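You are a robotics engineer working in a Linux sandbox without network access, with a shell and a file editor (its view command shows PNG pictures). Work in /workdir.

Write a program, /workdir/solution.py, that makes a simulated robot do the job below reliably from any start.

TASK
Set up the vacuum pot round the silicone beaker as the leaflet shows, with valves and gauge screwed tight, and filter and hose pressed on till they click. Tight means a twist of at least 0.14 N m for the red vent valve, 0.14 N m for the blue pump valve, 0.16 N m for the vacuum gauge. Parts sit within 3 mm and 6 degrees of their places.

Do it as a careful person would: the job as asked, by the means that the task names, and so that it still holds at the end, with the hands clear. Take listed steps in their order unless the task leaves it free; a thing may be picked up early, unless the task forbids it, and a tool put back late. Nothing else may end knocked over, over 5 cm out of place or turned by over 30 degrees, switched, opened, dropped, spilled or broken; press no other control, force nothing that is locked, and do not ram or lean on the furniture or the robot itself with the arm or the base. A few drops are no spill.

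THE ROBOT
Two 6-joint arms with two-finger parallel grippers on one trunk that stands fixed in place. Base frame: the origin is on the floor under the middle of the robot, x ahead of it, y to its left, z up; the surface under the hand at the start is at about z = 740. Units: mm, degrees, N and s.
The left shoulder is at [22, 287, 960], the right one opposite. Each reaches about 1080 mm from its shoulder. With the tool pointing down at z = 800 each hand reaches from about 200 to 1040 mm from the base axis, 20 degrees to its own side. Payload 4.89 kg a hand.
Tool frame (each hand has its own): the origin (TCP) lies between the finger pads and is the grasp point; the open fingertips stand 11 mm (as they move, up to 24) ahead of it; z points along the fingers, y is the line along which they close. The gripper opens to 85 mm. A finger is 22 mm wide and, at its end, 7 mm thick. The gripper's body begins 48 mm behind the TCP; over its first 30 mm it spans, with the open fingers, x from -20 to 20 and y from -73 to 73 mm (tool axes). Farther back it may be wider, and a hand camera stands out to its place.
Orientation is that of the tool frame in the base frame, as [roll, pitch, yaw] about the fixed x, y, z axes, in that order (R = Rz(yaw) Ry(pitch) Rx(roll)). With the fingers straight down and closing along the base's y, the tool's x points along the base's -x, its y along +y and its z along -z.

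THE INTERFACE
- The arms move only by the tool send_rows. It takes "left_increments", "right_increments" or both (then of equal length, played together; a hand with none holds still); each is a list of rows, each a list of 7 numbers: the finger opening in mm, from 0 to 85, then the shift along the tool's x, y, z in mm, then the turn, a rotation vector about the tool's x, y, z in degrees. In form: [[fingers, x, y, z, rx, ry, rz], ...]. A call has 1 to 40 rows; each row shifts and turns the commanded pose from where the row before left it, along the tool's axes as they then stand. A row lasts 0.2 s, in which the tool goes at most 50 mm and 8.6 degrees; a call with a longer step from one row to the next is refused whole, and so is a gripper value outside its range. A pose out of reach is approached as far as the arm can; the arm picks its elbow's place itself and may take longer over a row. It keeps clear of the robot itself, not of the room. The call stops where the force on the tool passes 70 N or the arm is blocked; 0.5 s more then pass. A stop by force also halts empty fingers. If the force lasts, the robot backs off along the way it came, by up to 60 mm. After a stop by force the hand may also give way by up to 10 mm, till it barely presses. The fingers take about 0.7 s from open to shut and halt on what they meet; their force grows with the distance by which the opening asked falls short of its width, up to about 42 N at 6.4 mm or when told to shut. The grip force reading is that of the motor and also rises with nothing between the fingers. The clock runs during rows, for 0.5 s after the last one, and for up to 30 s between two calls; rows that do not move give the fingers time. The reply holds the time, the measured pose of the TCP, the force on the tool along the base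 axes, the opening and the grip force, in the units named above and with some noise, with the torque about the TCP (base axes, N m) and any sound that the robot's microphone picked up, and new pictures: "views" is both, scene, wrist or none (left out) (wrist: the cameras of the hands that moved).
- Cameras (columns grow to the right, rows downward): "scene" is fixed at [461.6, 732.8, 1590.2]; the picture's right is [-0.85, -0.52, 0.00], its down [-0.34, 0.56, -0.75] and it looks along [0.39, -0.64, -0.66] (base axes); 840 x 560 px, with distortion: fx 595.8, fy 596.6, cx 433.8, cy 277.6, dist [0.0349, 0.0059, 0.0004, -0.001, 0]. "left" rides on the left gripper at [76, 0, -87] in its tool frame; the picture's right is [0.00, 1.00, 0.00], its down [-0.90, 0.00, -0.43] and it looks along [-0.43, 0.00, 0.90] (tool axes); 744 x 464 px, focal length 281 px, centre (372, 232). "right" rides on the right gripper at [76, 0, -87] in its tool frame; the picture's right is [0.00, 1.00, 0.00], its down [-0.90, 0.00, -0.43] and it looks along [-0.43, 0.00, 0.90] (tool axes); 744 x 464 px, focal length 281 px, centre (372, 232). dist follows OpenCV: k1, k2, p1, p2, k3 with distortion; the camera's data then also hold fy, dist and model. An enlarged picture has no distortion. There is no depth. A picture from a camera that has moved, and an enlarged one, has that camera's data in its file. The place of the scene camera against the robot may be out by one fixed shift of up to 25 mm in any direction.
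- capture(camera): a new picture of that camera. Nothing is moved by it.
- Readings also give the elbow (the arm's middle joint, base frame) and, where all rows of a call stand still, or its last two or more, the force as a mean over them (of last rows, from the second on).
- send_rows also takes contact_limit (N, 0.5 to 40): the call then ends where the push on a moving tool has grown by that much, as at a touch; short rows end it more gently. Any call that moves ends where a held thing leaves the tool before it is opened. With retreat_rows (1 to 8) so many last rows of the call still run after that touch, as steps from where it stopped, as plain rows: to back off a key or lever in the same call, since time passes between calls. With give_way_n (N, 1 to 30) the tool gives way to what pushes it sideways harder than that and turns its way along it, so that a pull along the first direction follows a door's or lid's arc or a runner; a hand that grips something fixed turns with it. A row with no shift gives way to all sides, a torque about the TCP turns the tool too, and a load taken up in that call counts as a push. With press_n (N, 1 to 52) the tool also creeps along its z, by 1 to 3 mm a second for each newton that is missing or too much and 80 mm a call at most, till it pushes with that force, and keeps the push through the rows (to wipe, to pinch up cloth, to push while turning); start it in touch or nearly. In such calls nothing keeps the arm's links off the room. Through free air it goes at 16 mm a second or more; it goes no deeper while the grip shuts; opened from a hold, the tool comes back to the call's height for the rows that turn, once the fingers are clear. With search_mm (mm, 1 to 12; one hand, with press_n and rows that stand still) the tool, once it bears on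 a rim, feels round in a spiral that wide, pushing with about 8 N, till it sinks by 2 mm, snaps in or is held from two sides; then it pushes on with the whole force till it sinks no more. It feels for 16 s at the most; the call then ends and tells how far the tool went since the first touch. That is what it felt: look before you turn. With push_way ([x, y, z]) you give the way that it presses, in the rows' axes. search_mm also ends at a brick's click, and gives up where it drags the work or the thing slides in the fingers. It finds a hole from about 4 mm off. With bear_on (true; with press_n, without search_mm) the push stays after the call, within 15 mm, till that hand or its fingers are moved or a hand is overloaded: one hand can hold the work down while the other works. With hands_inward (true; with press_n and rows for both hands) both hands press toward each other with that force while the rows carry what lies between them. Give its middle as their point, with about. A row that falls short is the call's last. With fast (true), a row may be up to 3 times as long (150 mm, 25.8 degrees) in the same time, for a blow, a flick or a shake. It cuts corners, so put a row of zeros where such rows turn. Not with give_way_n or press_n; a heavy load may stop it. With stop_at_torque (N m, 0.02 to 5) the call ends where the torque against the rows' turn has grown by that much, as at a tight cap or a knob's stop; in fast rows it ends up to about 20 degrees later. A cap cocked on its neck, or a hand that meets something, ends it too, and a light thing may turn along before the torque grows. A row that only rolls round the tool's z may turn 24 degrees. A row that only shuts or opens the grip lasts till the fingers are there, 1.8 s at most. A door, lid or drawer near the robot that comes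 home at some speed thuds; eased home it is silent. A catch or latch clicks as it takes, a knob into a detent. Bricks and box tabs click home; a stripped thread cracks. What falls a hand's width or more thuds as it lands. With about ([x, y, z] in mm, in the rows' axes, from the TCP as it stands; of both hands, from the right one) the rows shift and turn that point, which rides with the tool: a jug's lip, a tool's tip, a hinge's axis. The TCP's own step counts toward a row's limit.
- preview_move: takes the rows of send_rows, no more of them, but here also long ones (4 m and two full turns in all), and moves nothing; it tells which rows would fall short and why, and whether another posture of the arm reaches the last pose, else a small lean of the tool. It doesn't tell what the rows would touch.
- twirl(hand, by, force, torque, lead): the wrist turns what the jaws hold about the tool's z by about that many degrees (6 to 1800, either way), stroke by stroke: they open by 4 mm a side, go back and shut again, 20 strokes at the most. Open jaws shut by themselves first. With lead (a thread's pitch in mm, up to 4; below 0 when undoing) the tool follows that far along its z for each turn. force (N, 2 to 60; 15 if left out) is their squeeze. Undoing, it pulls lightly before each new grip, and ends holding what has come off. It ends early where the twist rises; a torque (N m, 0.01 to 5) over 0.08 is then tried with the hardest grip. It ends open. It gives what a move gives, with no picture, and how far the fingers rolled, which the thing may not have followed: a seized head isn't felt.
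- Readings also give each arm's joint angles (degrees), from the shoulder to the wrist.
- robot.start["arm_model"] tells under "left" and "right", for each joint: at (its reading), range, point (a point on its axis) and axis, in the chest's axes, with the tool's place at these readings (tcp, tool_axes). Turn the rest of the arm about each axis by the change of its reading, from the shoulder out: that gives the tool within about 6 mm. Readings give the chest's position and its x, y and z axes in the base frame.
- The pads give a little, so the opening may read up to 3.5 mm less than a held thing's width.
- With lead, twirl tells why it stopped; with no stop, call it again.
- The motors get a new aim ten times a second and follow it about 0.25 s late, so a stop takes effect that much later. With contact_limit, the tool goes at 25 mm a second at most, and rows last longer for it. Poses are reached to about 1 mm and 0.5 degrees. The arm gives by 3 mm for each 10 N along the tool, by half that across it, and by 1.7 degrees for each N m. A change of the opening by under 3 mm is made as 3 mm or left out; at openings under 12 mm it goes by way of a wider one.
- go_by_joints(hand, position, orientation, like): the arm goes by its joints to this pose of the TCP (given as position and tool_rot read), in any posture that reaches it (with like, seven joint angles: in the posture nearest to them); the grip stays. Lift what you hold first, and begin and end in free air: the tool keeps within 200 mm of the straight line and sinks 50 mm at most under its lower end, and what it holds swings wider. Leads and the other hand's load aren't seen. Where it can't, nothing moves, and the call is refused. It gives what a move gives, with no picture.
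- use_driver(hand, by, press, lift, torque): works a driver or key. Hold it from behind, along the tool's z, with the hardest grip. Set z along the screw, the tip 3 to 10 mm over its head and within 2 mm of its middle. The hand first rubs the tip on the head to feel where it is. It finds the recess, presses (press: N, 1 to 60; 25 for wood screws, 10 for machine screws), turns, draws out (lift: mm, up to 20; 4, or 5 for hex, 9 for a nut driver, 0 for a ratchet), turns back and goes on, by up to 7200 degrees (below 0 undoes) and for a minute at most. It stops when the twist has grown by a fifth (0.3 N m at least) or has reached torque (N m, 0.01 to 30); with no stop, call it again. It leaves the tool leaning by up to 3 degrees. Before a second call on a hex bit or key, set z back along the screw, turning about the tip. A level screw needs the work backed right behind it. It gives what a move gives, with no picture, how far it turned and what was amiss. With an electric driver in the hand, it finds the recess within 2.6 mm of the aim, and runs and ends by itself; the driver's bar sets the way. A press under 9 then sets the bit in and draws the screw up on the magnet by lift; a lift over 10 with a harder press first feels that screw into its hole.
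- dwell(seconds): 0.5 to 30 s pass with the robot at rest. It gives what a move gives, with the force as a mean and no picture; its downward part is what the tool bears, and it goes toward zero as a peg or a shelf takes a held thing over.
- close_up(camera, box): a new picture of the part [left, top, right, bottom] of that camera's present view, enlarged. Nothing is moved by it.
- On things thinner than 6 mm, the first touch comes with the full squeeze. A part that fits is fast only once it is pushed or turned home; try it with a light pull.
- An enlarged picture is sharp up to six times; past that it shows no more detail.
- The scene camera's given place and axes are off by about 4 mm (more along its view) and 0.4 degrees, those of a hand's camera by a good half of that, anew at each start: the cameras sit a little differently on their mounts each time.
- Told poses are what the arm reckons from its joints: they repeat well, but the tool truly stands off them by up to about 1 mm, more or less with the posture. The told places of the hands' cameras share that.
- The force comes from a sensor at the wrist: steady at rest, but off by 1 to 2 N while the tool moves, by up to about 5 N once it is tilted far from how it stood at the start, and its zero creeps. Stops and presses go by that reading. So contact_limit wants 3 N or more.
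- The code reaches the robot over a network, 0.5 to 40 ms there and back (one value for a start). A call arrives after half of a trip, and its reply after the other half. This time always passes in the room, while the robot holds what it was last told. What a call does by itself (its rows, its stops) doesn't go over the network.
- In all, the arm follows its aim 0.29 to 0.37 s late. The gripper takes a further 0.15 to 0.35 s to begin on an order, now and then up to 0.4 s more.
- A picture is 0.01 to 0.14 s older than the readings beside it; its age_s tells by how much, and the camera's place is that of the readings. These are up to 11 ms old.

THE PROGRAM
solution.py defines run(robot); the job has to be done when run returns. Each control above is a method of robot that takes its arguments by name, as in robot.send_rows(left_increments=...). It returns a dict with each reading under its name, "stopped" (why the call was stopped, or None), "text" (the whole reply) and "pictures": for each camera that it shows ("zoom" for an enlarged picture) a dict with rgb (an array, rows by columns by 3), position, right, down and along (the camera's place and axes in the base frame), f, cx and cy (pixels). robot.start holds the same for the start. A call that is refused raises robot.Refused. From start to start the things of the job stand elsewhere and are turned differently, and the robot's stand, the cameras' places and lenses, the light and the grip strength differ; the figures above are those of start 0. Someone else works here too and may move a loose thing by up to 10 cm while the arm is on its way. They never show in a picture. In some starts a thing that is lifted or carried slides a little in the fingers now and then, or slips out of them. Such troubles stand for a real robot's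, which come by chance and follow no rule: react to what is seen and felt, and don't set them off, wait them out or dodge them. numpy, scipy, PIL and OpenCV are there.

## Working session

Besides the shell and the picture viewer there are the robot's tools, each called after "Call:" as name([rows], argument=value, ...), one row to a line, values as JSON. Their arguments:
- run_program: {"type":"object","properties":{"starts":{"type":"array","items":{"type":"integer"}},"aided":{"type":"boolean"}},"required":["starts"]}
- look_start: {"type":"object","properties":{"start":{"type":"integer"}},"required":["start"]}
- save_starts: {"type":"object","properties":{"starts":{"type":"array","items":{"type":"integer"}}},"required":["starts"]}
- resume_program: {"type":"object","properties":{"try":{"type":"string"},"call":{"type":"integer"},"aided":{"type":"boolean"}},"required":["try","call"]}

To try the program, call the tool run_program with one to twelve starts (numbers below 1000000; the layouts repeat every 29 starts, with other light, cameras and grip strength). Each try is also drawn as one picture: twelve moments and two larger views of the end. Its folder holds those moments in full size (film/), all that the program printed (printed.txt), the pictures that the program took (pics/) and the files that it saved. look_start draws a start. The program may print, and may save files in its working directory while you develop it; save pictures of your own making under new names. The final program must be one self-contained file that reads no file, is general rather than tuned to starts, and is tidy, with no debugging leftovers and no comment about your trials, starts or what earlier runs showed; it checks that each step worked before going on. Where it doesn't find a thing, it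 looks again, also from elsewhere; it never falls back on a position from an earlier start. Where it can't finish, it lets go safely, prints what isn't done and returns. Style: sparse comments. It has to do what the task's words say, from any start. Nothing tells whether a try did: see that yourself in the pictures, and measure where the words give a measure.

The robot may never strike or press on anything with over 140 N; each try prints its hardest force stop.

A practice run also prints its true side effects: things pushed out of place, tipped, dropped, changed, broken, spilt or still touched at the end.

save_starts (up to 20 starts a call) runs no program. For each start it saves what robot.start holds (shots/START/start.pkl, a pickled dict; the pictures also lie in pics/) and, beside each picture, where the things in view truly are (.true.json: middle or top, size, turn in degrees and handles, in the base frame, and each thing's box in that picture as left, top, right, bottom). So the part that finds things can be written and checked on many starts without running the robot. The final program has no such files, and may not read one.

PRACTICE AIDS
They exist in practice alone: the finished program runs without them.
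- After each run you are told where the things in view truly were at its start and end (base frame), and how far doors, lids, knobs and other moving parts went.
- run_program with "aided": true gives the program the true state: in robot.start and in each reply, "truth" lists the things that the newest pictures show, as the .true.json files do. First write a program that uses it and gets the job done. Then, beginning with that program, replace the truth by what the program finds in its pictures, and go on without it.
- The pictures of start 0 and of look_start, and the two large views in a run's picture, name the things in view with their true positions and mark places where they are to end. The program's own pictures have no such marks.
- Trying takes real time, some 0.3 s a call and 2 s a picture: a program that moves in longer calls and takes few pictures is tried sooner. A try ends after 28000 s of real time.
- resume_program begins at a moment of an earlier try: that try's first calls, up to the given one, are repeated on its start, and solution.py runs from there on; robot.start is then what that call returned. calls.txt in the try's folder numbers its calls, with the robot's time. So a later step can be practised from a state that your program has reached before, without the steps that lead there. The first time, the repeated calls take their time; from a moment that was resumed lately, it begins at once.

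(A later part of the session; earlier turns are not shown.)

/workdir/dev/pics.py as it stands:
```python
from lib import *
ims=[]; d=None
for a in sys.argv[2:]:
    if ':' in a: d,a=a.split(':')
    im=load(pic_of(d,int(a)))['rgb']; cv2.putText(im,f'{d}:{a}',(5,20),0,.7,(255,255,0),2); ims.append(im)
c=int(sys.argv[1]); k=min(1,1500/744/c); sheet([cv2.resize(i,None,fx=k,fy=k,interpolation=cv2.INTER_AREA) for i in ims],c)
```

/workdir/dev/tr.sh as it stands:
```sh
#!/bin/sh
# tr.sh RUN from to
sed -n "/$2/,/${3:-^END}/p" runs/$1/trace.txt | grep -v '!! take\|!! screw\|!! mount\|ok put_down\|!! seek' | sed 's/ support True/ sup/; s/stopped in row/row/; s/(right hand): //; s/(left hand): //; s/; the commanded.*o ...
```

Call:
run_program(starts=[245,254,253,246,250,244,258,249,247,255,274,283], aided=true)

```text
start 245: the program ran to its end; ended at 1183 s after 807 calls; force stops 0; side effects: none; picture: runs/049_start245/film.png
truly, at the start (base frame, mm): vacuum pot middle [724.0, 61.0, 929.0], turned -89.0 degrees; silicone beaker middle [630.0, -121.0, 918.0], turned -165.0 degrees; rubber gasket middle [876.0, 363.0, 887.0], turned -83.0 degrees; acrylic lid middle [649.0, 302.0, 899.0], turned 87.0 degrees; red vent valve middle [724.0, -183.0, 891.0], turned -43.0 degrees; blue pump valve middle [568.0, 148.0, 891.0], turned 22.0 degrees; vacuum gauge middle [923.0, -190.0, 897.0], turned 137.0 degrees; air filter middle [559.0, -186.0, 887.0], turned -20.0 degrees; blue hose coupler middle [618.0, -199.0, 888.0], turned -21.0 degrees; gauge block middle [805.0, -120.0, 885.0], turned -90.0 degrees
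truly, at the end (base frame, mm): vacuum pot middle [724.0, 61.0, 929.0], turned -89.0 degrees; silicone beaker middle [724.0, 62.0, 926.0], turned -166.0 degrees; rubber gasket middle [725.0, 61.0, 982.0], turned -82.0 degrees; acrylic lid middle [726.0, 62.0, 1005.0], turned -87.0 degrees; red vent valve middle [723.0, 122.0, 1029.0], turned -99.0 degrees; blue pump valve middle [729.0, 2.0, 1029.0], turned 76.0 degrees; vacuum gauge middle [726.0, 62.0, 1038.0], turned 146.0 degrees; air filter middle [723.0, 122.0, 1059.0], turned -178.0 degrees; blue hose coupler middle [696.0, -285.0, 874.0], turned -21.0 degrees
blue valve: the blue valve has moved
coupler: the coupler has moved
coupler: the coupler doesn't go on
coupler: the coupler has moved
coupler: the coupler has moved
coupler: the coupler has moved
coupler: the coupler has moved
coupler: the coupler has moved
coupler: the coupler has moved
coupler: the grip on the coupler has the wrong width
coupler: the coupler has moved
coupler: the coupler has moved
coupler: the coupler has moved
coupler: the coupler has moved
coupler: the coupler has moved
coupler: the coupler has moved
coupler: the coupler has moved
coupler: the coupler has moved
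coupler: the coupler has moved
coupler: the grip on the coupler has the wrong width
coupler: the grip on the coupler has the wrong width
coupler: the grip on the coupler has the wrong width
Stopped, as the grip on the coupler has the wrong width. Not done: coupler.

start 254: the program ran to its end; ended at 1315 s after 798 calls; force stops 0; side effects: none; picture: runs/049_start254/film.png
truly, at the start (base frame, mm): vacuum pot middle [715.0, 24.0, 929.0], turned -90.0 degrees; silicone beaker middle [790.0, -291.0, 918.0], turned -19.0 degrees; rubber gasket middle [890.0, 270.0, 887.0], turned -90.0 degrees; acrylic lid middle [667.0, 413.0, 899.0], turned -9.0 degrees; red vent valve middle [576.0, -51.0, 891.0], turned 177.0 degrees; blue pump valve middle [669.0, -172.0, 891.0], turned -35.0 degrees; vacuum gauge middle [743.0, -172.0, 897.0], turned -108.0 degrees; air filter middle [839.0, -54.0, 887.0], turned -128.0 degrees; blue hose coupler middle [598.0, -186.0, 887.0], turned 19.0 degrees
truly, at the end (base frame, mm): vacuum pot middle [715.0, 24.0, 929.0], turned -90.0 degrees; silicone beaker middle [716.0, 24.0, 926.0], turned -16.0 degrees; rubber gasket middle [716.0, 26.0, 982.0], turned -90.0 degrees; acrylic lid middle [715.0, 25.0, 1005.0], turned -91.0 degrees; red vent valve middle [716.0, 85.0, 1029.0], turned 65.0 degrees; blue pump valve middle [715.0, -35.0, 1029.0], turned -121.0 degrees; vacuum gauge middle [715.0, 25.0, 1038.0], turned -71.0 degrees; air filter middle [716.0, 85.0, 1059.0], turned 168.0 degrees; blue hose coupler middle [621.0, -173.0, 892.0], turned 4.0 degrees
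lid: the left arm stopped: stopped in row 11 (left hand): the held thing left the tool; the commanded pose is now the measured one
coupler: the coupler has moved
coupler: the coupler has come off
coupler: the coupler has moved
coupler: something is in the fingers' way
coupler: the coupler has come off
coupler: the coupler has moved
coupler: the right arm stopped: stopped in row 12 (right hand): the held thing left the tool; the commanded pose is now the measured one
coupler: the grip on the coupler has the wrong width
coupler: the coupler has moved
coupler: the right arm stopped: stopped in row 29 (right hand): the held thing left the tool; the commanded pose is now the measured one
coupler: the coupler has moved
coupler: the coupler has moved
coupler: the grip on the coupler has the wrong width
coupler: the coupler has moved
coupler: the coupler has moved
coupler: the coupler has moved
coupler: the coupler has moved
coupler: the coupler has moved
Stopped, as the coupler has moved. Not done: coupler.

start 253: the program ran to its end; ended at 1627 s after 895 calls; force stops 1, the hardest at 70 N; side effects: none; picture: runs/049_start253/film.png
truly, at the start (base frame, mm): vacuum pot middle [775.0, 30.0, 929.0], turned -90.0 degrees; silicone beaker middle [634.0, -18.0, 918.0], turned -86.0 degrees; rubber gasket middle [927.0, 286.0, 887.0], turned -90.0 degrees; acrylic lid middle [718.0, 272.0, 899.0], turned -176.0 degrees; red vent valve middle [791.0, -218.0, 891.0], turned -83.0 degrees; blue pump valve middle [634.0, 58.0, 891.0], turned 27.0 degrees; vacuum gauge middle [640.0, -92.0, 897.0], turned 174.0 degrees; air filter middle [718.0, -202.0, 887.0], turned -4.0 degrees; blue hose coupler middle [935.0, -69.0, 887.0], turned -102.0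 degrees
truly, at the end (base frame, mm): vacuum pot middle [776.0, 30.0, 929.0], turned -90.0 degrees; silicone beaker middle [777.0, 30.0, 926.0], turned -86.0 degrees; rubber gasket middle [777.0, 31.0, 982.0], turned -91.0 degrees; acrylic lid middle [816.0, 11.0, 1012.0], turned 112.0 degrees; red vent valve middle [838.0, -44.0, 1036.0], turned -90.0 degrees; blue pump valve middle [794.0, 67.0, 1036.0], turned -47.0 degrees; vacuum gauge middle [816.0, 11.0, 1045.0], turned -151.0 degrees; air filter middle [838.0, -44.0, 1066.0], turned -79.0 degrees; blue hose coupler middle [800.0, 66.0, 1070.0], turned -102.0 degrees
lid: the left arm stopped: stopped in row 4 (left hand): the held thing left the tool; the commanded pose is now the measured one
filter: the right arm stopped: stopped in row 17 (right hand): the held thing left the tool; the commanded pose is now the measured one
coupler: the coupler has moved
coupler: the coupler has moved
coupler: the coupler has moved
coupler: the coupler has moved
coupler: the coupler has moved
coupler: the coupler has moved
coupler: the coupler doesn't show as it should in the fingers
coupler: the pot is gone from its place
coupler: the coupler has left the fingers
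coupler: the pot is gone from its place
coupler: the coupler has come off
coupler: the coupler has come off
coupler: the coupler has moved
coupler: the coupler hasn't clicked
coupler: the coupler hasn't clicked
coupler: the coupler has come off
Stopped, as the coupler has come off. Not done: coupler.

start 246: the program ran to its end; ended at 887 s after 435 calls; force stops 0; side effects: none; picture: runs/049_start246/film.png
truly, at the start (base frame, mm): vacuum pot middle [725.0, 80.0, 929.0], turned -90.0 degrees; silicone beaker middle [709.0, -118.0, 918.0], turned -6.0 degrees; rubber gasket middle [890.0, 320.0, 887.0], turned -90.0 degrees; acrylic lid middle [663.0, 351.0, 899.0], turned 1.0 degrees; red vent valve middle [557.0, -168.0, 891.0], turned 120.0 degrees; blue pump valve middle [555.0, -220.0, 891.0], turned -36.0 degrees; vacuum gauge middle [899.0, -93.0, 897.0], turned 164.0 degrees; air filter middle [709.0, -194.0, 887.0], turned -113.0 degrees; blue hose coupler middle [597.0, 4.0, 887.0], turned -41.0 degrees
truly, at the end (base frame, mm): vacuum pot middle [725.0, 80.0, 929.0], turned -90.0 degrees; silicone beaker middle [726.0, 81.0, 926.0], turned -5.0 degrees; rubber gasket middle [726.0, 82.0, 982.0], turned -89.0 degrees; acrylic lid middle [725.0, 81.0, 1005.0], turned -91.0 degrees; red vent valve middle [726.0, 141.0, 1029.0], turned -172.0 degrees; blue pump valve middle [724.0, 21.0, 1029.0], turned 82.0 degrees; vacuum gauge middle [725.0, 81.0, 1038.0], turned 171.0 degrees; air filter middle [726.0, 141.0, 1059.0], turned 166.0 degrees; blue hose coupler middle [730.0, 23.0, 1059.0], turned -73.0 degrees

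start 250: the program ran to its end; ended at 981 s after 515 calls; force stops 0; side effects: none; picture: runs/049_start250/film.png
truly, at the start (base frame, mm): vacuum pot middle [737.0, 23.0, 929.0], turned -97.0 degrees; silicone beaker middle [804.0, -270.0, 918.0], turned -75.0 degrees; rubber gasket middle [890.0, 270.0, 887.0], turned -90.0 degrees; acrylic lid middle [645.0, 313.0, 899.0], turned 36.0 degrees; red vent valve middle [605.0, 92.0, 891.0], turned -88.0 degrees; blue pump valve middle [574.0, -265.0, 891.0], turned 176.0 degrees; vacuum gauge middle [711.0, -165.0, 897.0], turned -87.0 degrees; air filter middle [653.0, -219.0, 887.0], turned 115.0 degrees; blue hose coupler middle [582.0, -86.0, 888.0], turned -20.0 degrees
truly, at the end (base frame, mm): vacuum pot middle [737.0, 23.0, 929.0], turned -97.0 degrees; silicone beaker middle [736.0, 23.0, 926.0], turned -75.0 degrees; rubber gasket middle [737.0, 23.0, 982.0], turned -92.0 degrees; acrylic lid middle [737.0, 24.0, 1005.0], turned -97.0 degrees; red vent valve middle [744.0, 83.0, 1029.0], turned 173.0 degrees; blue pump valve middle [729.0, -36.0, 1029.0], turned -178.0 degrees; vacuum gauge middle [737.0, 24.0, 1038.0], turned -78.0 degrees; air filter middle [744.0, 83.0, 1059.0], turned 43.0 degrees; blue hose coupler middle [733.0, -31.0, 1061.0], turned -46.0 degrees; long mould wall middle [756.0, -530.0, 777.0], turned 0.0 degrees
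gauge: no clear way for the right arm
filter: the filter is gone from its place
filter: the filter now lies where it is easier to take
coupler: something is in the fingers' way
coupler: the coupler has moved
coupler: the coupler has moved
coupler: the grip on the coupler has the wrong width

start 244: the program ran to its end; ended at 1175 s after 606 calls; force stops 0; side effects: none; picture: runs/049_start244/film.png
truly, at the start (base frame, mm): vacuum pot middle [807.0, 85.0, 929.0], turned 91.0 degrees; silicone beaker middle [661.0, -118.0, 918.0], turned 179.0 degrees; rubber gasket middle [940.0, 320.0, 887.0], turned -90.0 degrees; acrylic lid middle [696.0, 366.0, 899.0], turned -60.0 degrees; red vent valve middle [635.0, -211.0, 891.0], turned -160.0 degrees; blue pump valve middle [661.0, 21.0, 891.0], turned 121.0 degrees; vacuum gauge middle [755.0, -156.0, 897.0], turned -170.0 degrees; air filter middle [927.0, -163.0, 887.0], turned 70.0 degrees; blue hose coupler middle [962.0, -83.0, 888.0], turned 97.0 degrees; gauge block middle [855.0, -120.0, 885.0], turned -90.0 degrees
truly, at the end (base frame, mm): vacuum pot middle [807.0, 85.0, 929.0], turned 91.0 degrees; silicone beaker middle [808.0, 84.0, 926.0], turned 180.0 degrees; rubber gasket middle [807.0, 85.0, 982.0], turned -88.0 degrees; acrylic lid middle [807.0, 87.0, 1005.0], turned -90.0 degrees; red vent valve middle [807.0, 147.0, 1029.0], turned -178.0 degrees; blue pump valve middle [806.0, 27.0, 1029.0], turned 170.0 degrees; vacuum gauge middle [807.0, 87.0, 1038.0], turned -160.0 degrees; blue hose coupler middle [808.0, 22.0, 1059.0], turned -161.0 degrees
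filter: the filter now lies where it is easier to take
coupler: the coupler has moved

start 258: the program ran to its end; ended at 929 s after 467 calls; force stops 0; side effects: none; picture: runs/049_start258/film.png
truly, at the start (base frame, mm): vacuum pot middle [780.0, 27.0, 929.0], turned -91.0 degrees; silicone beaker middle [636.0, -40.0, 918.0], turned 163.0 degrees; rubber gasket middle [936.0, 299.0, 887.0], turned -92.0 degrees; acrylic lid middle [702.0, 309.0, 899.0], turned -86.0 degrees; red vent valve middle [609.0, -280.0, 891.0], turned 40.0 degrees; blue pump valve middle [743.0, -144.0, 891.0], turned 38.0 degrees; vacuum gauge middle [769.0, -229.0, 897.0], turned -166.0 degrees; air filter middle [625.0, -142.0, 887.0], turned 105.0 degrees; blue hose coupler middle [961.0, -48.0, 887.0], turned -46.0 degrees; gauge block middle [855.0, -170.0, 885.0], turned -90.0 degrees
truly, at the end (base frame, mm): vacuum pot middle [780.0, 27.0, 929.0], turned -91.0 degrees; silicone beaker middle [781.0, 28.0, 926.0], turned 164.0 degrees; rubber gasket middle [781.0, 30.0, 982.0], turned -91.0 degrees; acrylic lid middle [780.0, 31.0, 1005.0], turned -92.0 degrees; red vent valve middle [782.0, 91.0, 1029.0], turned -76.0 degrees; blue pump valve middle [778.0, -29.0, 1029.0], turned -68.0 degrees; vacuum gauge middle [780.0, 31.0, 1038.0], turned -158.0 degrees; air filter middle [782.0, 91.0, 1059.0], turned -140.0 degrees; blue hose coupler middle [782.0, -25.0, 1059.0], turned -44.0 degrees
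filter: the filter has left the fingers
filter: the left arm stopped: stopped in row 7 (left hand): the held thing left the tool; the commanded pose is now the measured one

start 249: the program ran to its end; ended at 1080 s after 582 calls; force stops 0; side effects: none; picture: runs/049_start249/film.png
truly, at the start (base frame, mm): vacuum pot middle [736.0, 67.0, 929.0], turned -95.0 degrees; silicone beaker middle [598.0, -140.0, 918.0], turned -132.0 degrees; rubber gasket middle [889.0, 336.0, 887.0], turned -90.0 degrees; acrylic lid middle [648.0, 367.0, 899.0], turned -154.0 degrees; red vent valve middle [797.0, -236.0, 891.0], turned -59.0 degrees; blue pump valve middle [599.0, 120.0, 891.0], turned -143.0 degrees; vacuum gauge middle [881.0, -204.0, 897.0], turned -104.0 degrees; air filter middle [680.0, -121.0, 887.0], turned -45.0 degrees; blue hose coupler middle [873.0, -79.0, 888.0], turned 9.0 degrees; gauge block middle [805.0, -120.0, 885.0], turned -89.0 degrees
truly, at the end (base frame, mm): vacuum pot middle [736.0, 67.0, 929.0], turned -95.0 degrees; silicone beaker middle [737.0, 67.0, 926.0], turned -132.0 degrees; rubber gasket middle [737.0, 66.0, 982.0], turned -90.0 degrees; acrylic lid middle [737.0, 65.0, 1005.0], turned -97.0 degrees; red vent valve middle [744.0, 124.0, 1029.0], turned -100.0 degrees; blue pump valve middle [730.0, 5.0, 1029.0], turned 159.0 degrees; vacuum gauge middle [737.0, 65.0, 1038.0], turned -96.0 degrees; air filter middle [744.0, 124.0, 1059.0], turned -91.0 degrees; blue hose coupler middle [979.0, 138.0, 890.0], turned 143.0 degrees
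blue valve: the blue valve now lies where it is easier to take
blue valve: the blue valve has moved
filter: the right arm stopped: stopped in row 28 (right hand): the held thing left the tool; the commanded pose is now the measured one
coupler: the coupler has come off
coupler: no way to take the coupler
coupler: no way to take the coupler
coupler: no way to take the coupler
coupler: no way to take the coupler
coupler: no way to take the coupler
coupler: no way to take the coupler
coupler: no way to take the coupler
coupler: no way to take the coupler
coupler: no way to take the coupler
coupler: no way to take the coupler
coupler: no way to take the coupler
coupler: no way to take the coupler
Stopped, as no way to take the coupler. Not done: coupler.

start 247: the program ran to its end; ended at 913 s after 445 calls; force stops 0; side effects: none; picture: runs/049_start247/film.png
truly, at the start (base frame, mm): vacuum pot middle [745.0, 75.0, 929.0], turned -93.0 degrees; silicone beaker middle [692.0, -157.0, 918.0], turned -142.0 degrees; rubber gasket middle [890.0, 320.0, 887.0], turned -90.0 degrees; acrylic lid middle [656.0, 339.0, 899.0], turned -37.0 degrees; red vent valve middle [606.0, 158.0, 891.0], turned 6.0 degrees; blue pump valve middle [607.0, 30.0, 891.0], turned 74.0 degrees; vacuum gauge middle [894.0, -179.0, 897.0], turned 115.0 degrees; air filter middle [581.0, -156.0, 887.0], turned -95.0 degrees; blue hose coupler middle [959.0, -44.0, 887.0], turned -40.0 degrees
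truly, at the end (base frame, mm): vacuum pot middle [745.0, 75.0, 929.0], turned -93.0 degrees; silicone beaker middle [745.0, 75.0, 926.0], turned -142.0 degrees; rubber gasket middle [744.0, 75.0, 982.0], turned -91.0 degrees; acrylic lid middle [744.0, 74.0, 1005.0], turned -95.0 degrees; red vent valve middle [749.0, 134.0, 1029.0], turned 62.0 degrees; blue pump valve middle [738.0, 14.0, 1029.0], turned 171.0 degrees; vacuum gauge middle [744.0, 74.0, 1038.0], turned 125.0 degrees; air filter middle [749.0, 134.0, 1059.0], turned 164.0 degrees; blue hose coupler middle [741.0, 19.0, 1059.0], turned -38.0 degrees
coupler: the right arm stopped: stopped in row 17 (right hand): the held thing left the tool; the commanded pose is now the measured one

start 255: the program ran to its end; ended at 874 s after 460 calls; force stops 0; side effects: none; picture: runs/049_start255/film.png
truly, at the start (base frame, mm): vacuum pot middle [759.0, 57.0, 929.0], turned -89.0 degrees; silicone beaker middle [613.0, 114.0, 918.0], turned 36.0 degrees; rubber gasket middle [890.0, 320.0, 887.0], turned -90.0 degrees; acrylic lid middle [661.0, 366.0, 899.0], turned -116.0 degrees; red vent valve middle [598.0, 14.0, 891.0], turned -32.0 degrees; blue pump valve middle [626.0, -66.0, 891.0], turned 119.0 degrees; vacuum gauge middle [978.0, -142.0, 897.0], turned 64.0 degrees; air filter middle [588.0, -200.0, 887.0], turned -90.0 degrees; blue hose coupler middle [674.0, -186.0, 889.0], turned 137.0 degrees
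truly, at the end (base frame, mm): vacuum pot middle [759.0, 57.0, 929.0], turned -90.0 degrees; silicone beaker middle [760.0, 56.0, 926.0], turned 36.0 degrees; rubber gasket middle [759.0, 57.0, 982.0], turned -90.0 degrees; acrylic lid middle [758.0, 58.0, 1005.0], turned -88.0 degrees; red vent valve middle [756.0, 118.0, 1029.0], turned 65.0 degrees; blue pump valve middle [760.0, -2.0, 1029.0], turned -174.0 degrees; vacuum gauge middle [758.0, 58.0, 1038.0], turned 71.0 degrees; air filter middle [756.0, 118.0, 1059.0], turned 165.0 degrees; blue hose coupler middle [758.0, -7.0, 1059.0], turned 163.0 degrees
coupler: the coupler has moved
coupler: the coupler has moved
coupler: the coupler has moved
coupler: the coupler has moved
coupler: something is in the fingers' way
coupler: the coupler has moved
coupler: the coupler has moved

start 274: the program ran to its end; ended at 1107 s after 655 calls; force stops 0; side effects: none; picture: runs/049_start274/film.png
truly, at the start (base frame, mm): vacuum pot middle [724.0, 61.0, 929.0], turned -89.0 degrees; silicone beaker middle [630.0, -121.0, 918.0], turned -165.0 degrees; rubber gasket middle [876.0, 363.0, 887.0], turned -83.0 degrees; acrylic lid middle [649.0, 302.0, 899.0], turned 87.0 degrees; red vent valve middle [724.0, -183.0, 891.0], turned -43.0 degrees; blue pump valve middle [568.0, 148.0, 891.0], turned 22.0 degrees; vacuum gauge middle [923.0, -190.0, 897.0], turned 137.0 degrees; air filter middle [559.0, -186.0, 887.0], turned -20.0 degrees; blue hose coupler middle [618.0, -199.0, 888.0], turned -21.0 degrees; blue vacuum hose middle [822.0, -37.0, 888.0]
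truly, at the end (base frame, mm): vacuum pot middle [724.0, 61.0, 929.0], turned -89.0 degrees; silicone beaker middle [725.0, 61.0, 926.0], turned -165.0 degrees; rubber gasket middle [723.0, 60.0, 982.0], turned -83.0 degrees; acrylic lid middle [723.0, 59.0, 1005.0], turned -88.0 degrees; red vent valve middle [721.0, 119.0, 1029.0], turned -94.0 degrees; blue pump valve middle [724.0, -1.0, 1029.0], turned 79.0 degrees; vacuum gauge middle [723.0, 59.0, 1038.0], turned 145.0 degrees; air filter middle [721.0, 119.0, 1059.0], turned 168.0 degrees; blue hose coupler middle [547.0, -56.0, 890.0], turned -77.0 degrees
coupler: the coupler has moved
coupler: the grip on the coupler has the wrong width
coupler: the coupler has moved
coupler: the coupler has moved
coupler: the coupler has left the fingers
coupler: the coupler has moved
coupler: the coupler has moved
coupler: the coupler has moved
coupler: the coupler has moved
coupler: the coupler has moved
coupler: the coupler has moved
coupler: the coupler has moved
coupler: no clear way for the right arm
coupler: the coupler has moved
coupler: the coupler has moved
coupler: the coupler has moved
coupler: no clear way for the right arm
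coupler: the coupler has moved
coupler: the coupler has moved
coupler: the coupler has moved
coupler: the coupler has moved
Stopped, as the coupler has moved. Not done: coupler.

start 283: the program ran to its end; ended at 1355 s after 757 calls; force stops 0; side effects: none; picture: runs/049_start283/film.png
truly, at the start (base frame, mm): vacuum pot middle [715.0, 24.0, 929.0], turned -90.0 degrees; silicone beaker middle [790.0, -291.0, 918.0], turned -19.0 degrees; rubber gasket middle [890.0, 270.0, 887.0], turned -90.0 degrees; acrylic lid middle [667.0, 413.0, 899.0], turned -9.0 degrees; red vent valve middle [576.0, -51.0, 891.0], turned 177.0 degrees; blue pump valve middle [669.0, -172.0, 891.0], turned -35.0 degrees; vacuum gauge middle [743.0, -172.0, 897.0], turned -108.0 degrees; air filter middle [839.0, -54.0, 887.0], turned -128.0 degrees; blue hose coupler middle [598.0, -186.0, 887.0], turned 19.0 degrees; gauge block middle [785.0, -157.0, 885.0], turned -85.0 degrees; blue vacuum hose middle [830.0, -72.0, 889.0]
truly, at the end (base frame, mm): vacuum pot middle [715.0, 24.0, 929.0], turned -90.0 degrees; silicone beaker middle [715.0, 25.0, 926.0], turned -24.0 degrees; rubber gasket middle [716.0, 26.0, 982.0], turned -88.0 degrees; acrylic lid middle [715.0, 24.0, 1005.0], turned -92.0 degrees; red vent valve middle [717.0, 84.0, 1029.0], turned 174.0 degrees; blue pump valve middle [714.0, -36.0, 1029.0], turned -116.0 degrees; vacuum gauge middle [715.0, 24.0, 1038.0], turned -68.0 degrees; air filter middle [717.0, 84.0, 1059.0], turned -173.0 degrees; blue hose coupler middle [643.0, -94.0, 941.0], turned -63.0 degrees
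red valve: the pot is gone from its place
red valve: no clear way for the left arm
red valve: the red valve now lies where it is easier to take
coupler: the coupler has moved
coupler: the coupler has come off
coupler: the coupler has moved
coupler: the coupler has moved
coupler: the coupler has moved
coupler: the coupler has moved
coupler: the coupler has moved
coupler: the coupler has moved
coupler: the coupler has moved
coupler: the coupler has moved
coupler: the coupler has moved
coupler: the coupler has moved
coupler: the coupler has moved
coupler: the coupler has moved
coupler: the coupler has moved
coupler: the coupler has moved
coupler: the coupler has moved
coupler: the grip on the coupler has the wrong width
coupler: the coupler has moved
coupler: the coupler has moved
coupler: something is in the fingers' way
coupler: the coupler has come off
Stopped, as the coupler has come off. Not done: coupler.
```

```bash
cd /workdir; dev/tr.sh 049_start249 "DONE filter" zzzz | head -40; echo; dev/tr.sh 049_start254 "DONE filter" zzzz | sed 's/locate\( 0\.[0-9]*\)\( 0\.[0-9]*\)\( 0\.[0-9]*\)*/locate\1\2/' | grep -v '!! put_on' | head -70
```

```text
[411 867] DONE filter cpu 74
[417 876] locate 0.71 0.71 by [-0.7 0.1 -0.1] coupler [878.4 -78.1 886.3] yaw -81 tilt 89.8 TRUE [873, -79] 877.0 y9 t90
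[419 876] HANDOVER at [ 642.4 -99.9 1025.7] barb 21 taker lean 72 tw 119 lo 0.0 seat barb -6
[419 876] PLAN coupler right 8.8 w 18.7 25.7 pick lean 10 tw -171 hi place lean 21 tw -31 hi yaw 21
[423 887] locate 0.70 0.69 by [-0.2 2.4 0.1] coupler [878.4 -75.7 886.4] yaw -80 tilt 89.8 TRUE [873, -79] 877.0 y9 t90
[427 895] took 0.70 shown 0.70 [-0. -0.1 -0. ] 0.0 w 17.7 coupler [879.4 -74.9 886.4] yaw -80 tilt 89.8 TRUE [874, -79] 907.0 y11 t90 F [-0.3 0.6 -0.9]
[431 906] held 0.68 [ 0.4 0. -0.2] 2.1 coupler [ 634.7 -85.1 1025.2] yaw 119 tilt 71.7 TRUE [638, -82] 1016.0 y-118 t72
[435 919] reached [1. 0. 0.7]
[441 926] held 0.61 [-1.9 -0.4 -1.5] 0.1 SLID coupler [ 635.6 -83.6 1027. ] yaw 119 tilt 71.6 TRUE [639, -81] 1014.0 y-118 t72
[441 926] ok hand_over None
[446 935] held 0.58 [-0.2 -0.1 -0.1] 0.1 coupler [ 731.7 4. 1113.4] yaw -6 tilt 0.2 TRUE [736, 4] 1114.0 y-99 t0
[446 935] sup 0.73 0.60 by [-1.6 0.6 -1.2] seat [ 729.5 5.1 1041.9] blue valve [ 729.5 5.1 1002.2] yaw -1 TRUE [730, 5] 1002.0 y159 t0
[450 941] held 0.61 [-0.2 0.5 -0.1] 0.0 coupler [ 728.8 5.2 1064.9] yaw -7 tilt 0.2 TRUE [733, 5] 1065.0 y-99 t1
[450 941] sup 0.64 0.48 by [ 0.3 0.1 -0. ] seat [ 729.7 5.2 1041.8] blue valve [ 729.7 5.2 1002.1] yaw -0 TRUE [730, 5] 1002.0 y159 t0
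 [ 1.3 7.2 12.9] [ 0.7 -0.2 1.7]
[458 958] pushed False [ 1.1 -0. -0.3] F [-0.2 0. 18.3]
[461 962] STROKE coupler left 1 lean 0 tw -0 hi
[464 965] sup 0.72 0.54 by [ 0.1 -0.2 -0.1] seat [ 729.9 5. 1041.8] blue valve [ 729.9 5. 1002.1] yaw -0 TRUE [730, 5] 1002.0 y159 t0
[467 975] !! press the coupler has come off
[473 984] ok seek None
[479 993] locate 0.65 0.65 by [ 0.5 -1.5 0.4] coupler [975.7 139.4 887. ] yaw 52 tilt 90.1 TRUE [979, 138] 874.0 y143 t89
[481 993] !! bring no way to take the coupler
[481 993] !! put_on no way to take the coupler
[484 997] ok review None
[488 1000] locate 0.60 0.61 by [-2.1 -0.5 0.9] coupler [975.8 139.5 887.2] yaw 52 tilt 88.0 TRUE [979, 138] 874.0 y143 t89
[490 1000] !! bring no way to take the coupler
[490 1000] !! put_on no way to take the coupler
[493 1004] ok review None
[497 1008] locate 0.60 0.60 by [-1.2 -0.5 0.5] coupler [975.9 139.7 887.1] yaw 52 tilt 86.9 TRUE [979, 138] 874.0 y143 t89
[499 1008] !! bring no way to take the coupler
[499 1008] !! put_on no way to take the coupler
[502 1012] ok review None
[506 1015] locate 0.60 0.60 by [-1.8 -0.1 0.2] coupler [975.9 139.8 887. ] yaw 52 tilt 86.4 TRUE [979, 138] 874.0 y143 t89
[508 1015] !! bring no way to take the coupler
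[508 1015] !! put_on no way to take the coupler
[511 1019] ok review None
[515 1022] locate 0.60 0.66 by [-1.7 0.2 0.5] coupler [975.6 140.2 887.4] yaw 50 tilt 86.4 TRUE [979, 138] 874.0 y143 t89
[517 1022] !! bring no way to take the coupler
[517 1022] !! put_on no way to take the coupler
[520 1026] ok review None

[400 847] DONE filter cpu 177
[405 860] !! locate the coupler has moved
[409 862] locate 0.65 0.65 by [ 0.3 0.2 -0. ] coupler [ 606.7 -192.6 886.8] yaw -73 tilt 89.6 TRUE [601, -194] 875.0 y-163 t90
[411 862] PLAN coupler right 6.8 w 18.7 25.7 pick lean 46 tw -83 lo place lean 45 tw -51 hi yaw 30
[415 874] locate 0.64 0.64 by [-1.5 1.4 0.4] coupler [ 605.3 -191.2 887.2] yaw -73 tilt 90.1 TRUE [601, -194] 875.0 y-163 t90
[419 881] took 0.66 shown 0.66 [ 0. -0. 0.] 0.0 w 19.2 coupler [ 606.6 -191.5 887.2] yaw -70 tilt 90.2 TRUE [602, -194] 904.0 y-155 t91 F [-0.1 0.4 -2.4]
[423 895] held 0.43 [ 0.1 -0.3 0.1] 0.2 coupler [ 716.2 -35.3 1110.7] yaw 30 tilt 0.3 TRUE [719, -31] 1110.0 y-74 t6
[423 895] sup 0.69 0.50 by [-1.2 0.8 0.2] seat [ 714.3 -34.8 1041.7] blue valve [ 714.3 -34.8 1002. ] yaw -0 TRUE [715, -35] 1002.0 y-121 t0
[427 901] held 0.49 [-6.7 0.1 0.2] 34.9 SLID coupler [ 711. -30. 1059.3] yaw 123 tilt 35.1 TRUE [716, -29] 1063.0 y-74 t9
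[427 901] sup 0.60 0.19 by [ 0.1 -0. 0.3] seat [ 714.4 -34.8 1042. ] blue valve [ 714.4 -34.8 1002.3] yaw -0 TRUE [715, -35] 1002.0 y-121 t0
 [-5.5 -4.9 23. ] [-1. -0.3 9.9]
[433 916] > right ['row 7 touch'] F [-1.8 -0.6 2.3] w 17.6
[435 920] > right ['row 11 touch'] F [-3.4 0. 5.7] w 17.6
[435 920] pushed False [-2. -0.8 8.2] F [-3.4 0. 5.7]
[437 924] > right ['right hand out of reach, approached as far as the arm can: row 4 (row 4: joint 3 at its end (1 is at the shoul'] F [-1.8 0.2 -0.7] w 25.6
[438 925] STROKE coupler right 1 lean 0 tw -0 hi
[441 931] sup 0.77 0.58 by [-0.2 -0.2 -0.2] seat [ 714.2 -35. 1041.8] blue valve [ 714.2 -35. 1002.1] yaw -0 TRUE [715, -35] 1002.0 y-121 t0
[444 941] !! press the coupler has come off
[458 951] ok seek None
[462 954] !! locate the coupler has moved
[466 957] locate 0.60 0.60 by [ 0.1 -0.1 -0.4] coupler [559.3 -77.1 886.5] yaw -165 tilt 89.8 TRUE [558, -73] 876.0 y-75 t90
[468 957] PLAN coupler right 2.3 w 18.7 32 pick lean 45 tw -165 lo place lean 45 tw -69 hi yaw -1
[472 964] locate 0.60 0.62 by [1.1 0.8 0.8] coupler [560.4 -76.4 887.3] yaw -165 tilt 90.3 TRUE [558, -73] 876.0 y-75 t90
[473 968] > right ['row 17 touch'] F [0. 2.1 2.9] w 32.5
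[474 969] !! reach something is in the fingers' way
[477 975] ok review None
[481 978] locate 0.58 0.58 by [ 1.1 -0.9 -0.4] coupler [560.1 -83.5 886.5] yaw -162 tilt 89.5 TRUE [558, -79] 878.0 y174 t90
[483 978] PLAN coupler right 5.6 w 18.7 32 pick lean 15 tw -162 lo place lean 75 tw -65 hi yaw 14
[491 989] locate 0.53 0.55 by [-0.1 0.5 0.8] coupler [560.2 -83.5 887.3] yaw -161 tilt 89.8 TRUE [558, -79] 878.0 y174 t90
[495 998] took 0.51 shown 0.52 [-0.1 0. 0. ] 0.0 w 19.6 coupler [562.4 -83.3 887.3] yaw -159 tilt 89.7 TRUE [559, -80] 906.0 y148 t94 F [ 0.3 0.1 -1.2]
[498 1007] held 0.47 [ 0.4 -0.3 -0.1] 0.2 coupler [ 714.9 -35.2 1111. ] yaw 14 tilt 0.4 TRUE [720, -34] 1110.0 y-52 t9
[498 1007] sup 0.74 0.65 by [-0.4 0.7 -1.8] seat [ 713.8 -34.4 1040. ] blue valve [ 713.8 -34.4 1000.3] yaw -0 TRUE [715, -35] 1002.0 y-121 t0
[502 1012] held 0.46 [ 0.3 -0.5 -0.1] 0.2 coupler [ 713.9 -34.1 1063.7] yaw 14 tilt 0.1 TRUE [719, -33] 1063.0 y-52 t9
[502 1012] sup 0.50 0.41 by [-0. 0.8 -0.6] seat [ 713.8 -33.6 1039.4] blue valve [713.8 -33.6 999.7] yaw -1 TRUE [715, -35] 1002.0 y-121 t0
 [-6.7 -3.7 15.7] [-0.4 -0.2 16.1] [ 1.3 -1.4 16.5] [-0.9 1.4 16.1] [ 1.9 0.8 16.5] [-1.5 -0.8 16.1] [ 2. -4.6 16.3] [ 2.8 -1.6 16. ] [-0.3 -2.8 16.1] [-1.3 2.6 15.6] [ 1.3 1.9 16. ] [-2.6 -0.1 15.9] [ 3.9 -3.6 8.5]
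[532 1064] pushed False [ 4.7 -5.1 -3.5] F [-0.7 1. 19.5]
[535 1069] STROKE coupler left 1 lean 0 tw 56 hi
[540 1078] sup 0.69 0.40 by [ 0.7 -0.8 1.4] seat [ 714.5 -34.4 1040.8] blue valve [ 714.5 -34.4 1001.1] yaw -1 TRUE [715, -35] 1002.0 y-121 t0
[543 1088] > left ['heard: thud'] F [-0.7 0.4 -1.6] w 0.0
[543 1088] !! press the coupler has come off
[568 1101] ok seek None
[572 1110] !! locate the coupler has moved
[576 1112] locate 0.61 0.60 by [ 0.2 0.2 -0.1] coupler [ 566. -101.6 887.1] yaw -176 tilt 89.8 TRUE [565, -97] 875.0 y-86 t90
[578 1112] PLAN coupler right 1.3 w 18.7 32 pick lean 45 tw -176 lo place lean 45 tw -72 hi yaw -1
[582 1119] locate 0.59 0.59 by [1. 0.3 0.1] coupler [ 567. -101.1 887.2] yaw -176 tilt 90.1 TRUE [565, -97] 875.0 y-86 t90
[586 1127] took 0.55 shown 0.56 [-0.4 0.3 -0.3] 0.1 w 17.6 coupler [ 566.3 -103.2 887.1] yaw -169 tilt 89.8 TRUE [564, -97] 901.0 y-94 t94 F [ 1.2 1.7 -1.8]
[587 1130] > right ['row 12 the held thing left the tool] F [ 0.6 2.1 -0.9] w 0.0
[591 1135] ok seek None
[594 1138] ok review None
[598 1141] locate 0.57 0.57 by [-0.2 -0.7 -0.1] coupler [ 658.4 -183.8 886.6] yaw -144 tilt 89.9 TRUE [656, -180] 874.0 y-60 t93
[600 1141] PLAN coupler right 1.5 w 18.7 32 pick lean 45 tw -144 lo place lean 45 tw -69 hi yaw -1
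[607 1148] locate 0.48 0.48 by [ 0.5 -0.7 1.5] coupler [ 658.4 -183.9 888. ] yaw -147 tilt 89.8 TRUE [656, -180] 874.0 y-60 t93
[627 1167] ok review None
[638 1174] locate 0.54 0.54 by [-0.1 0.5 -0. ] coupler [ 663.1 -189.2 886.8] yaw
[640 1174] PLAN coupler right 4.0 w 18.7 25.7 pick lean 46 tw -113 lo place lean 45 tw -112 hi yaw -1
[648 1184] !! locate the coupler has moved
[652 1192] locate 0.55 0.55 by [0.6 0.8 0.3] coupler [ 663.2 -189.2 889.5] yaw -123 tilt 90.2 TRUE [659, -187] 876.0 y-41 t92
[654 1192] PLAN coupler right 3.4 w 18.7 25.7 pick lean 46 tw -113 lo place lean 45 tw -84 hi yaw -1
[658 1199] locate 0.58 0.57 by [-0.7 -0.8 -0.3] coupler [ 662.3 -189.8 889.2] yaw -124 tilt 90.6 TRUE [659, -187] 876.0 y-41 t92
[662 1207] took 0.51 shown 0.51 [ 0.2 -0.1 0.1] 0.1 w 18.4 coupler [ 661.4 -189.7 889. ] yaw -129 tilt 90.3 TRUE [661, -181] 902.0 y136 t89 F [ 0.2 1.2 -1.9]
[663 1213] > right ['heard: thud', 'row 29 the held thing left the tool] F [-0.2 -0.6 -1.1] w 0.0
[679 1216] ok seek None
[682 1224] ok review None
[692 1227] !! locate the coupler has moved
[700 1232] !! locate the coupler has moved
[708 1236] locate 0.48 0.47 by [ 0.2 -0.4 0. ] coupler [ 620.8 -149.1 877.5] yaw -98 TRUE [616, -158] 874.0 y-37 t77
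[710 1236] PLAN coupler right 2.9 w 18.7 34 pick lean 15 tw 82 hi place lean 15 tw 179 hi yaw -1
[719 1244] locate 0.32 0.33 by [-0.9 0.9 0. ] coupler [ 619.8 -148.2 877.6] yaw -101 TRUE [616, -158] 874.0 y-
[741 1262] ok review None
[749 1270] !! locate the coupler has moved
```

```bash
cd /workdir; sed -n '/^45[0-9] \|^46[0-7] /p' runs/049_start249/rows.txt | cut -c1-200; rm -f v/a.png; python dev/pics.py 4 049_start249:441 446 450 464 049_start254:423 427 502 540
```

```text
451 l 4 g0 [-1.1  7.1  0.   0.   0.2 -0.2] | [ 730.4   13.2 1106. ] [-179.8    0.3  173.5] F [-0.5 -1.  -0.1] T [0.04, -0.02, 0.03] w 18.7 44.5
452 l 25 g0 [ 0.   0.1 29.   0.   0.   0. ] | [ 730.1   12.9 1095.9] [-179.8    0.3  173.5] F [ 0.2 -0.5  0.8] T [0.0, 0.05, 0.03] w 18.7 44.6
453 l 5 g0 [ 0.1 -7.  -4.   0.   0.   0. ] | [ 729.4    5.6 1100.3] [-179.8    0.3  173.5] F [-0.3 -0.1 -0.2] T [-0.06, 0.02, 0.03] w 18.7 45.1
454 l 17 g0 [ 0.   0.1 20.   0.   0.   0. ] | [ 729.5    5.5 1084.7] [-179.8    0.3  173.5] F [ 0.3 -1.2  0.1] T [0.0, 0.05, 0.02] w 18.7 44.8
455 l 1 g0 [-0.6 -0.1  0.   0.   0.   0. ] | [ 730.2    5.7 1085.1] [-179.8    0.3  173.5] F [-1.1 -0.8  0.8] T [-0.05, 0.12, 0.02] w 18.7 44.9
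456 l 4 g0 [0.  0.  3.6 0.  0.  0. ] | [ 729.8    5.7 1082.9] [-179.8    0.4  173.5] F [ 0.  -0.3  4.2] T [-0.03, 0.09, 0.02] w 18.7 44.9
457 l 1 g0 [-0.2  0.2  0.   0.   0.   0. ] | [ 729.8    5.7 1082.9] [-179.8    0.4  173.5] F [-0.1 -0.4  4.4] T [-0.01, 0.07, 0.02] w 18.7 45.0
458 l 10 g0 [0. 0. 9. 0. 0. 0.] | [ 729.9    5.6 1082.7] [-179.9    0.3  173.5] F [-0.2  0.  18.3] T [-0.02, 0.08, 0.04] w 18.7 44.7
459 l 1 g34 [0. 0. 0. 0. 0. 0.] | [ 729.9    5.7 1081.8] [-179.8    0.2  173.6] F [-0.2  0.2  0.1] T [0.05, 0.04, 0.02] w 34.3 0.6
460 l 5 g34 [  0.   0. -50.   0.   0.   0.] | [ 729.3    6.4 1122.1] [-179.8    0.2  173.6] F [-0.1 -0.2 -0.2] T [0.01, 0.02, -0.02] w 34.3 0.1
461 l 2 g34 [0. 0. 0. 0. 0. 0.] | [ 729.4    6.4 1122. ] [-179.8    0.2  173.6] F [ 0.  -0.1 -0.3] T [0.01, 0.03, -0.03] w 34.3 0.1
462 l 1 g0 [ -0.5  -1.2 -12.1  -0.2   0.2  -6.4] | [ 730.6    5.  1134.3] [ 179.9   -0.3 -179.8] F [ 0.4 -0.2 -0.4] T [0.02, 0.04, -0.03] w 0.0 32.6
463 l 2 g0 [0. 0. 0. 0. 0. 0.] | [ 730.6    5.  1134.3] [ 179.9   -0.3 -179.8] F [ 0.3 -0.3 -0.4] T [0.02, 0.03, -0.04] w 0.0 32.2
465 l 3 g0 [ 0.7 -0.1 22.2  0.1 -0.3  0.2] | [ 729.9    5.1 1111.9] [-179.9    0.   179.9] F [ 0.2 -0.2  0.4] T [0.02, 0.06, -0.01] w 0.0 32.4
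466 l 27 g0 [ 0.  0. 26.  0.  0.  0.] | [ 730.     4.6 1086.2] [-179.9    0.   179.9] F [ 0.4 -0.3  0.4] T [0.03, 0.08, 0.01] w 0.0 31.9
467 l 7 g0 [  0.   0. -48.   0.   0.   0.] | [ 729.8    4.8 1133.8] [-179.9    0.   179.9] F [ 0.  -0.5 -0.3] T [0.06, 0.01, -0.02] w 0.0 32.0
```

View /workdir/v/a.png

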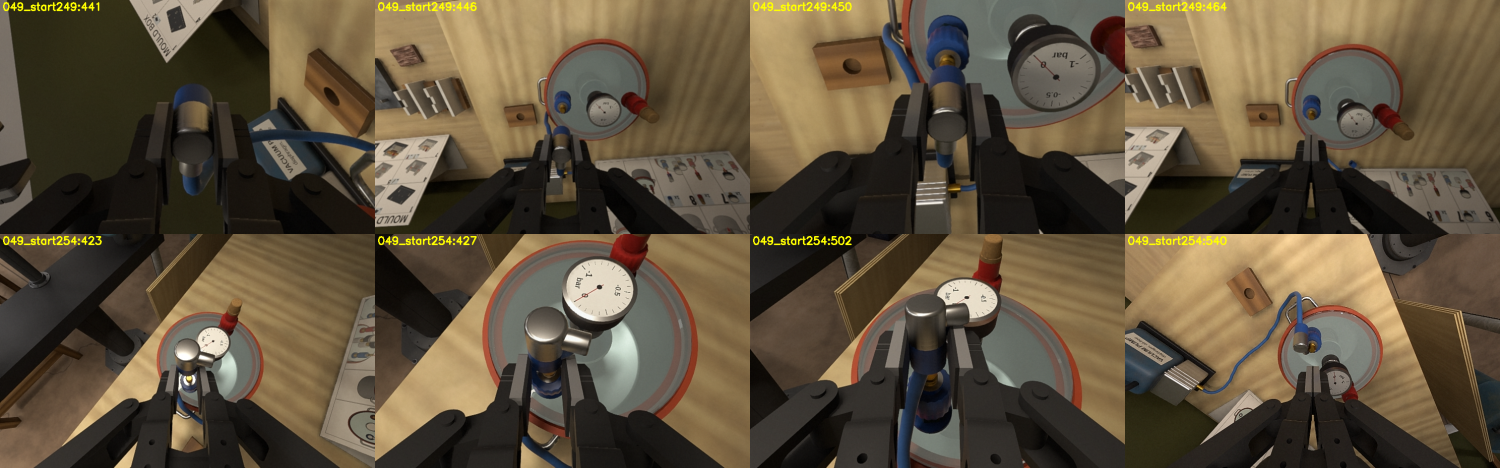

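```bash
cd /workdir; cat > dev/tc.sh <<'E'
#!/bin/sh
dev/tr.sh $1 "${2:-DONE filter}" zzzz | sed 's/locate\( 0\.[0-9]*\)\( 0\.[0-9]*\)\( 0\.[0-9]*\)*/locate\1\2/' | grep -v '!! put_on\|ok review\|ok seek' | awk '/has moved/{m++; next} {if(m)print "   moved x" m; m=0; print}'
E
chmod +x dev/tc.sh; dev/tc.sh 049_start253 | head -60; echo; for r in runs/04[0-9]_*; do s=${r##*start}; l=$((s%29)); if [ $l = 13 -o $l = 22 -o $l = 14 -o $l = 18 ]; then echo $l $r $(grep -c "DONE coupler" $r/trace.txt) $(grep -c "PLAN coupler" $r/trace.txt); fi; done | sort -n | tr '\n' ';'; echo; grep -h "pushed" runs/04[5-9]*/trace.txt | awk '{print $4}' | sort | uniq -c
```

```text
[415 865] DONE filter cpu 182
[419 874] locate 0.66 0.65 by [-0.6 -0.4 -0. ] coupler [934.4 -74.9 886.6] yaw 168 tilt 90.0 TRUE [935, -69] 878.0 y-102 t90
[421 874] HANDOVER at [ 759.3 -157.5 1024. ] barb 39 taker lean 55 tw 143 lo 1.2 seat barb -3
[421 874] PLAN coupler right 9.9 w 18.7 25.7 pick lean 18 tw -159 hi place lean 23 tw -77 lo yaw 39
   moved x2
[435 906] locate 0.65 0.65 by [-0.3 -0.3 -0. ] coupler [934.1 -75.1 886.7] yaw 168 tilt 90.1 TRUE [935, -69] 878.0 y-102 t90
[437 906] HANDOVER at [ 759.3 -157.5 1024. ] barb 37 taker lean 55 tw 143 lo 1.2 seat barb -3
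[437 906] PLAN coupler right 9.9 w 18.7 25.7 pick lean 18 tw -159 hi place lean 23 tw -77 lo yaw 37
   moved x2
[451 940] locate 0.67 0.67 by [-0.1 -0.1 -0. ] coupler [934.2 -75.1 886.8] yaw 168 tilt 90.2 TRUE [935, -69] 878.0 y-102 t90
[453 940] HANDOVER at [ 759.3 -157.5 1024. ] barb 39 taker lean 55 tw 143 lo 1.2 seat barb -3
[453 940] PLAN coupler right 9.9 w 18.7 25.7 pick lean 18 tw -159 hi place lean 23 tw -77 lo yaw 39
   moved x2
[467 973] locate 0.67 0.67 by [0.1 0. 0. ] coupler [934.2 -74.7 886.9] yaw 168 tilt 90.2 TRUE [935, -69] 878.0 y-102 t90
[469 973] HANDOVER at [ 759.3 -157.5 1024. ] barb 39 taker lean 55 tw 143 lo 1.2 seat barb -3
[469 973] PLAN coupler right 9.9 w 18.7 25.7 pick lean 18 tw -159 hi place lean 23 tw -78 lo yaw 39
[474 989] locate 0.65 0.64 by [-0.4 -0.2 0.1] coupler [933.8 -74.9 886.9] yaw 168 tilt 90.5 TRUE [935, -69] 878.0 y-102 t90
[478 996] took 0.46 shown 0.47 [ 0. -0.1 0. ] 0.0 w 17.8 coupler [934.2 -73.9 887. ] yaw 166 tilt 90.5 TRUE [934, -69] 905.0 y78 t90 F [ 0.9 -1. -1.5]
[481 1003] held 0.42 [-0.2 0.1 -0. ] 0.0 coupler [ 750.4 -145.8 1023.7] yaw 128 tilt 54.1 TRUE [754, -142] 1015.0 y-62 t60
[491 1023] !! see_held the coupler doesn't show as it should in the fingers
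[491 1023] !! hand_over the coupler doesn't show as it should in the fingers
[497 1037] held 0.62 [0.3 0.2 1.3] 0.0 coupler [ 692.4 -121.9 908.5] yaw 30 tilt 0.2 TRUE [696, -119] 907.0 y-54 t1
 [ -89. -214.3 -160.3]
[506 1053] drift [ 2.5 -0.4 2.1] [ 0.2 0.1 -0. ]
[514 1060] locate 0.72 0.72 by [0.4 0.5 1.1] coupler [ 820.6 -131.8 887.7] yaw 140 tilt 90.0 TRUE [823, -127] 878.0 y-109 t90
[516 1060] HANDOVER at [ 684.2 -133.1 1024. ] barb 27 taker lean 54 tw 120 lo 1.0 seat barb -3
[516 1060] PLAN coupler right 6.2 w 18.7 32 pick lean 15 tw -40 hi place lean 51 tw -60 hi yaw 27
[520 1068] locate 0.62 0.62 by [-0.1 0.5 -0.4] coupler [ 820.5 -131.4 887.3] yaw 140 tilt 90.0 TRUE [823, -127] 878.0 y-109 t90
[524 1075] took 0.64 shown 0.64 [ 0. -0. 0.] 0.1 w 18.9 coupler [ 819.2 -131. 887.3] yaw 142 tilt 89.9 TRUE [822, -127] 908.0 y-66 t90 F [-0.5 -0.2 -1.2]
[527 1081] held 0.81 [0.4 0. 0.2] 0.2 coupler [ 677. -121.1 1023. ] yaw 120 tilt 54.4 TRUE [681, -118] 1013.0 y-51 t54
[537 1101] held 0.62 [ 2. -0.7 1.4] 0.5 SLID coupler [ 676.5 -123.9 1023. ] yaw 119 tilt 54.5 TRUE [681, -119] 1012.0 y-51 t55
[537 1101] ok hand_over None
[542 1110] held 0.54 [16.2 0. -3.9] 35.2 SLID coupler [ 775.2 90. 1116.2] yaw -2 tilt 35.2 TRUE [774, 88] 1114.0 y-94 t90
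[542 1110] support False 0.28 by [0. 0. 0.] seat [ 782.2 91.9 1041.3] blue valve [ 782.2 91.9 1001.6] yaw -0 TRUE [787, 107] 1004.0 y-71 t20
[543 1110] ok find_stack False
[546 1121] drift [ 2.8 5. -3.9] [ 0.8 -0.6 0.3]
[547 1121] held 0.56 [-0.6 0.1 -0.8] 0.0 coupler [ 771.1 -152.6 903.5] yaw -124 tilt 1.0 TRUE [770, -155] 896.0 y-109 t54
 [ -14. -250. -164.8]
[561 1144] ok find_stack True
[569 1154] locate 0.71 0.72 by [-0.3 0.2 0.3] coupler [ 789.7 -155.9 886.8] yaw 113 tilt 89.9 TRUE [794, -153] 877.0 y-152 t90
[571 1154] HANDOVER at [ 695.6 -139.7 1024.1] barb 20 taker lean 54 tw 113 lo 0.5 seat barb -21
[571 1154] PLAN coupler right 5.5 w 18.7 32 pick lean 30 tw -67 hi place lean 66 tw -67 hi yaw 20
[575 1166] locate 0.71 0.71 by [ 0.2 0.4 -0.4] coupler [ 790. -155.5 886.4] yaw 113 tilt 90.2 TRUE [794, -153] 877.0 y-152 t90
[579 1174] > right ['row 4 the held thing left the tool] F [ 0.9 -0.2 -0.1] w 0.0
[590 1182] locate 0.73 0.72 by [1.6 0.1 0.5] coupler [ 790.9 -152.3 887. ] yaw 114 tilt 90.2 TRUE [795, -150] 877.0 y-152 t90
[592 1182] HANDOVER at [ 695.6 -139.7 1024.1] barb 20 taker lean 54 tw 114 lo 0.5 seat barb -21
[592 1182] PLAN coupler right 6.5 w 18.7 32 pick lean 30 tw -66 lo place lean 66 tw -66 lo yaw 20
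[596 1196] locate 0.72 0.72 by [-0.8 0.9 0.2] coupler [ 790.1 -151.4 887.2] yaw 114 tilt 90.6 TRUE [795, -150] 877.0 y-152 t90
[600 1204] took 0.79 shown 0.77 [-0.1 -0. -0.1] 0.1 w 19.2 coupler [ 789.8 -151.6 887.3] yaw 115 tilt 90.7 TRUE [795, -149] 907.0 y-148 t90 F [ 0.9 -0.2 -1.1]
[603 1210] held 0.48 [-0.3 -0. -0.3] 0.0 coupler [ 690.7 -126.7 1024.1] yaw 113 tilt 54.0 TRUE [696, -125] 1016.0 y-70 t54
[613 1229] held 0.59 [ 0.2 -0.7 2.2] 0.1 SLID coupler [ 691.9 -129.8 1022.6] yaw 113 tilt 54.0 TRUE [696, -126] 1014.0 y-70 t53
[613 1229] ok hand_over None
[618 1242] held 0.69 [16.2 0.7 -6.1] 34.9 SLID coupler [ 774.8 87. 1118.5] yaw -21 tilt 34.8 TRUE [780, 85] 1105.0 y-124 t38
[618 1242] support False 0.24 by [0. 0. 0.] seat [ 780.6 84.6 1041.4] blue valve [ 780.6 84.6 1001.7] yaw 12 TRUE [789, 63] 1009.0 y-38 t0
[621 1242] ok find_stack False
[625 1256] held 0.50 [-1.1 0.1 -1.4] 0.0 SLID coupler [ 768.9 -185.8 908.6] yaw -20 tilt 0.3 TRUE [775, -189] 905.0 y-126 t4
 [ -10.3 -270. -161.2]
[639 1278] ok find_stack False
[647 1288] ok find_stack False
[656 1300] ok find_stack False

13 runs/042_start158 0 0;13 runs/046_start129 0 1;13 runs/048_start216 0 7;13 runs/049_start245 0 10;13 runs/049_start274 0 12;14 runs/042_start159 0 0;14 runs/046_start130 1 2;14 runs/048_start217 1 1;14 runs/049_start246 1 1;18 runs/042_start163 0 0;18 runs/046_start134 0 0;18 runs/049_start250 1 4;22 runs/043_start167 0 0;22 runs/046_start138 0 0;22 runs/048_start225 0 3;22 runs/049_start254 0 9;22 runs/049_start283 0 12;
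     35 False
     35 True
```

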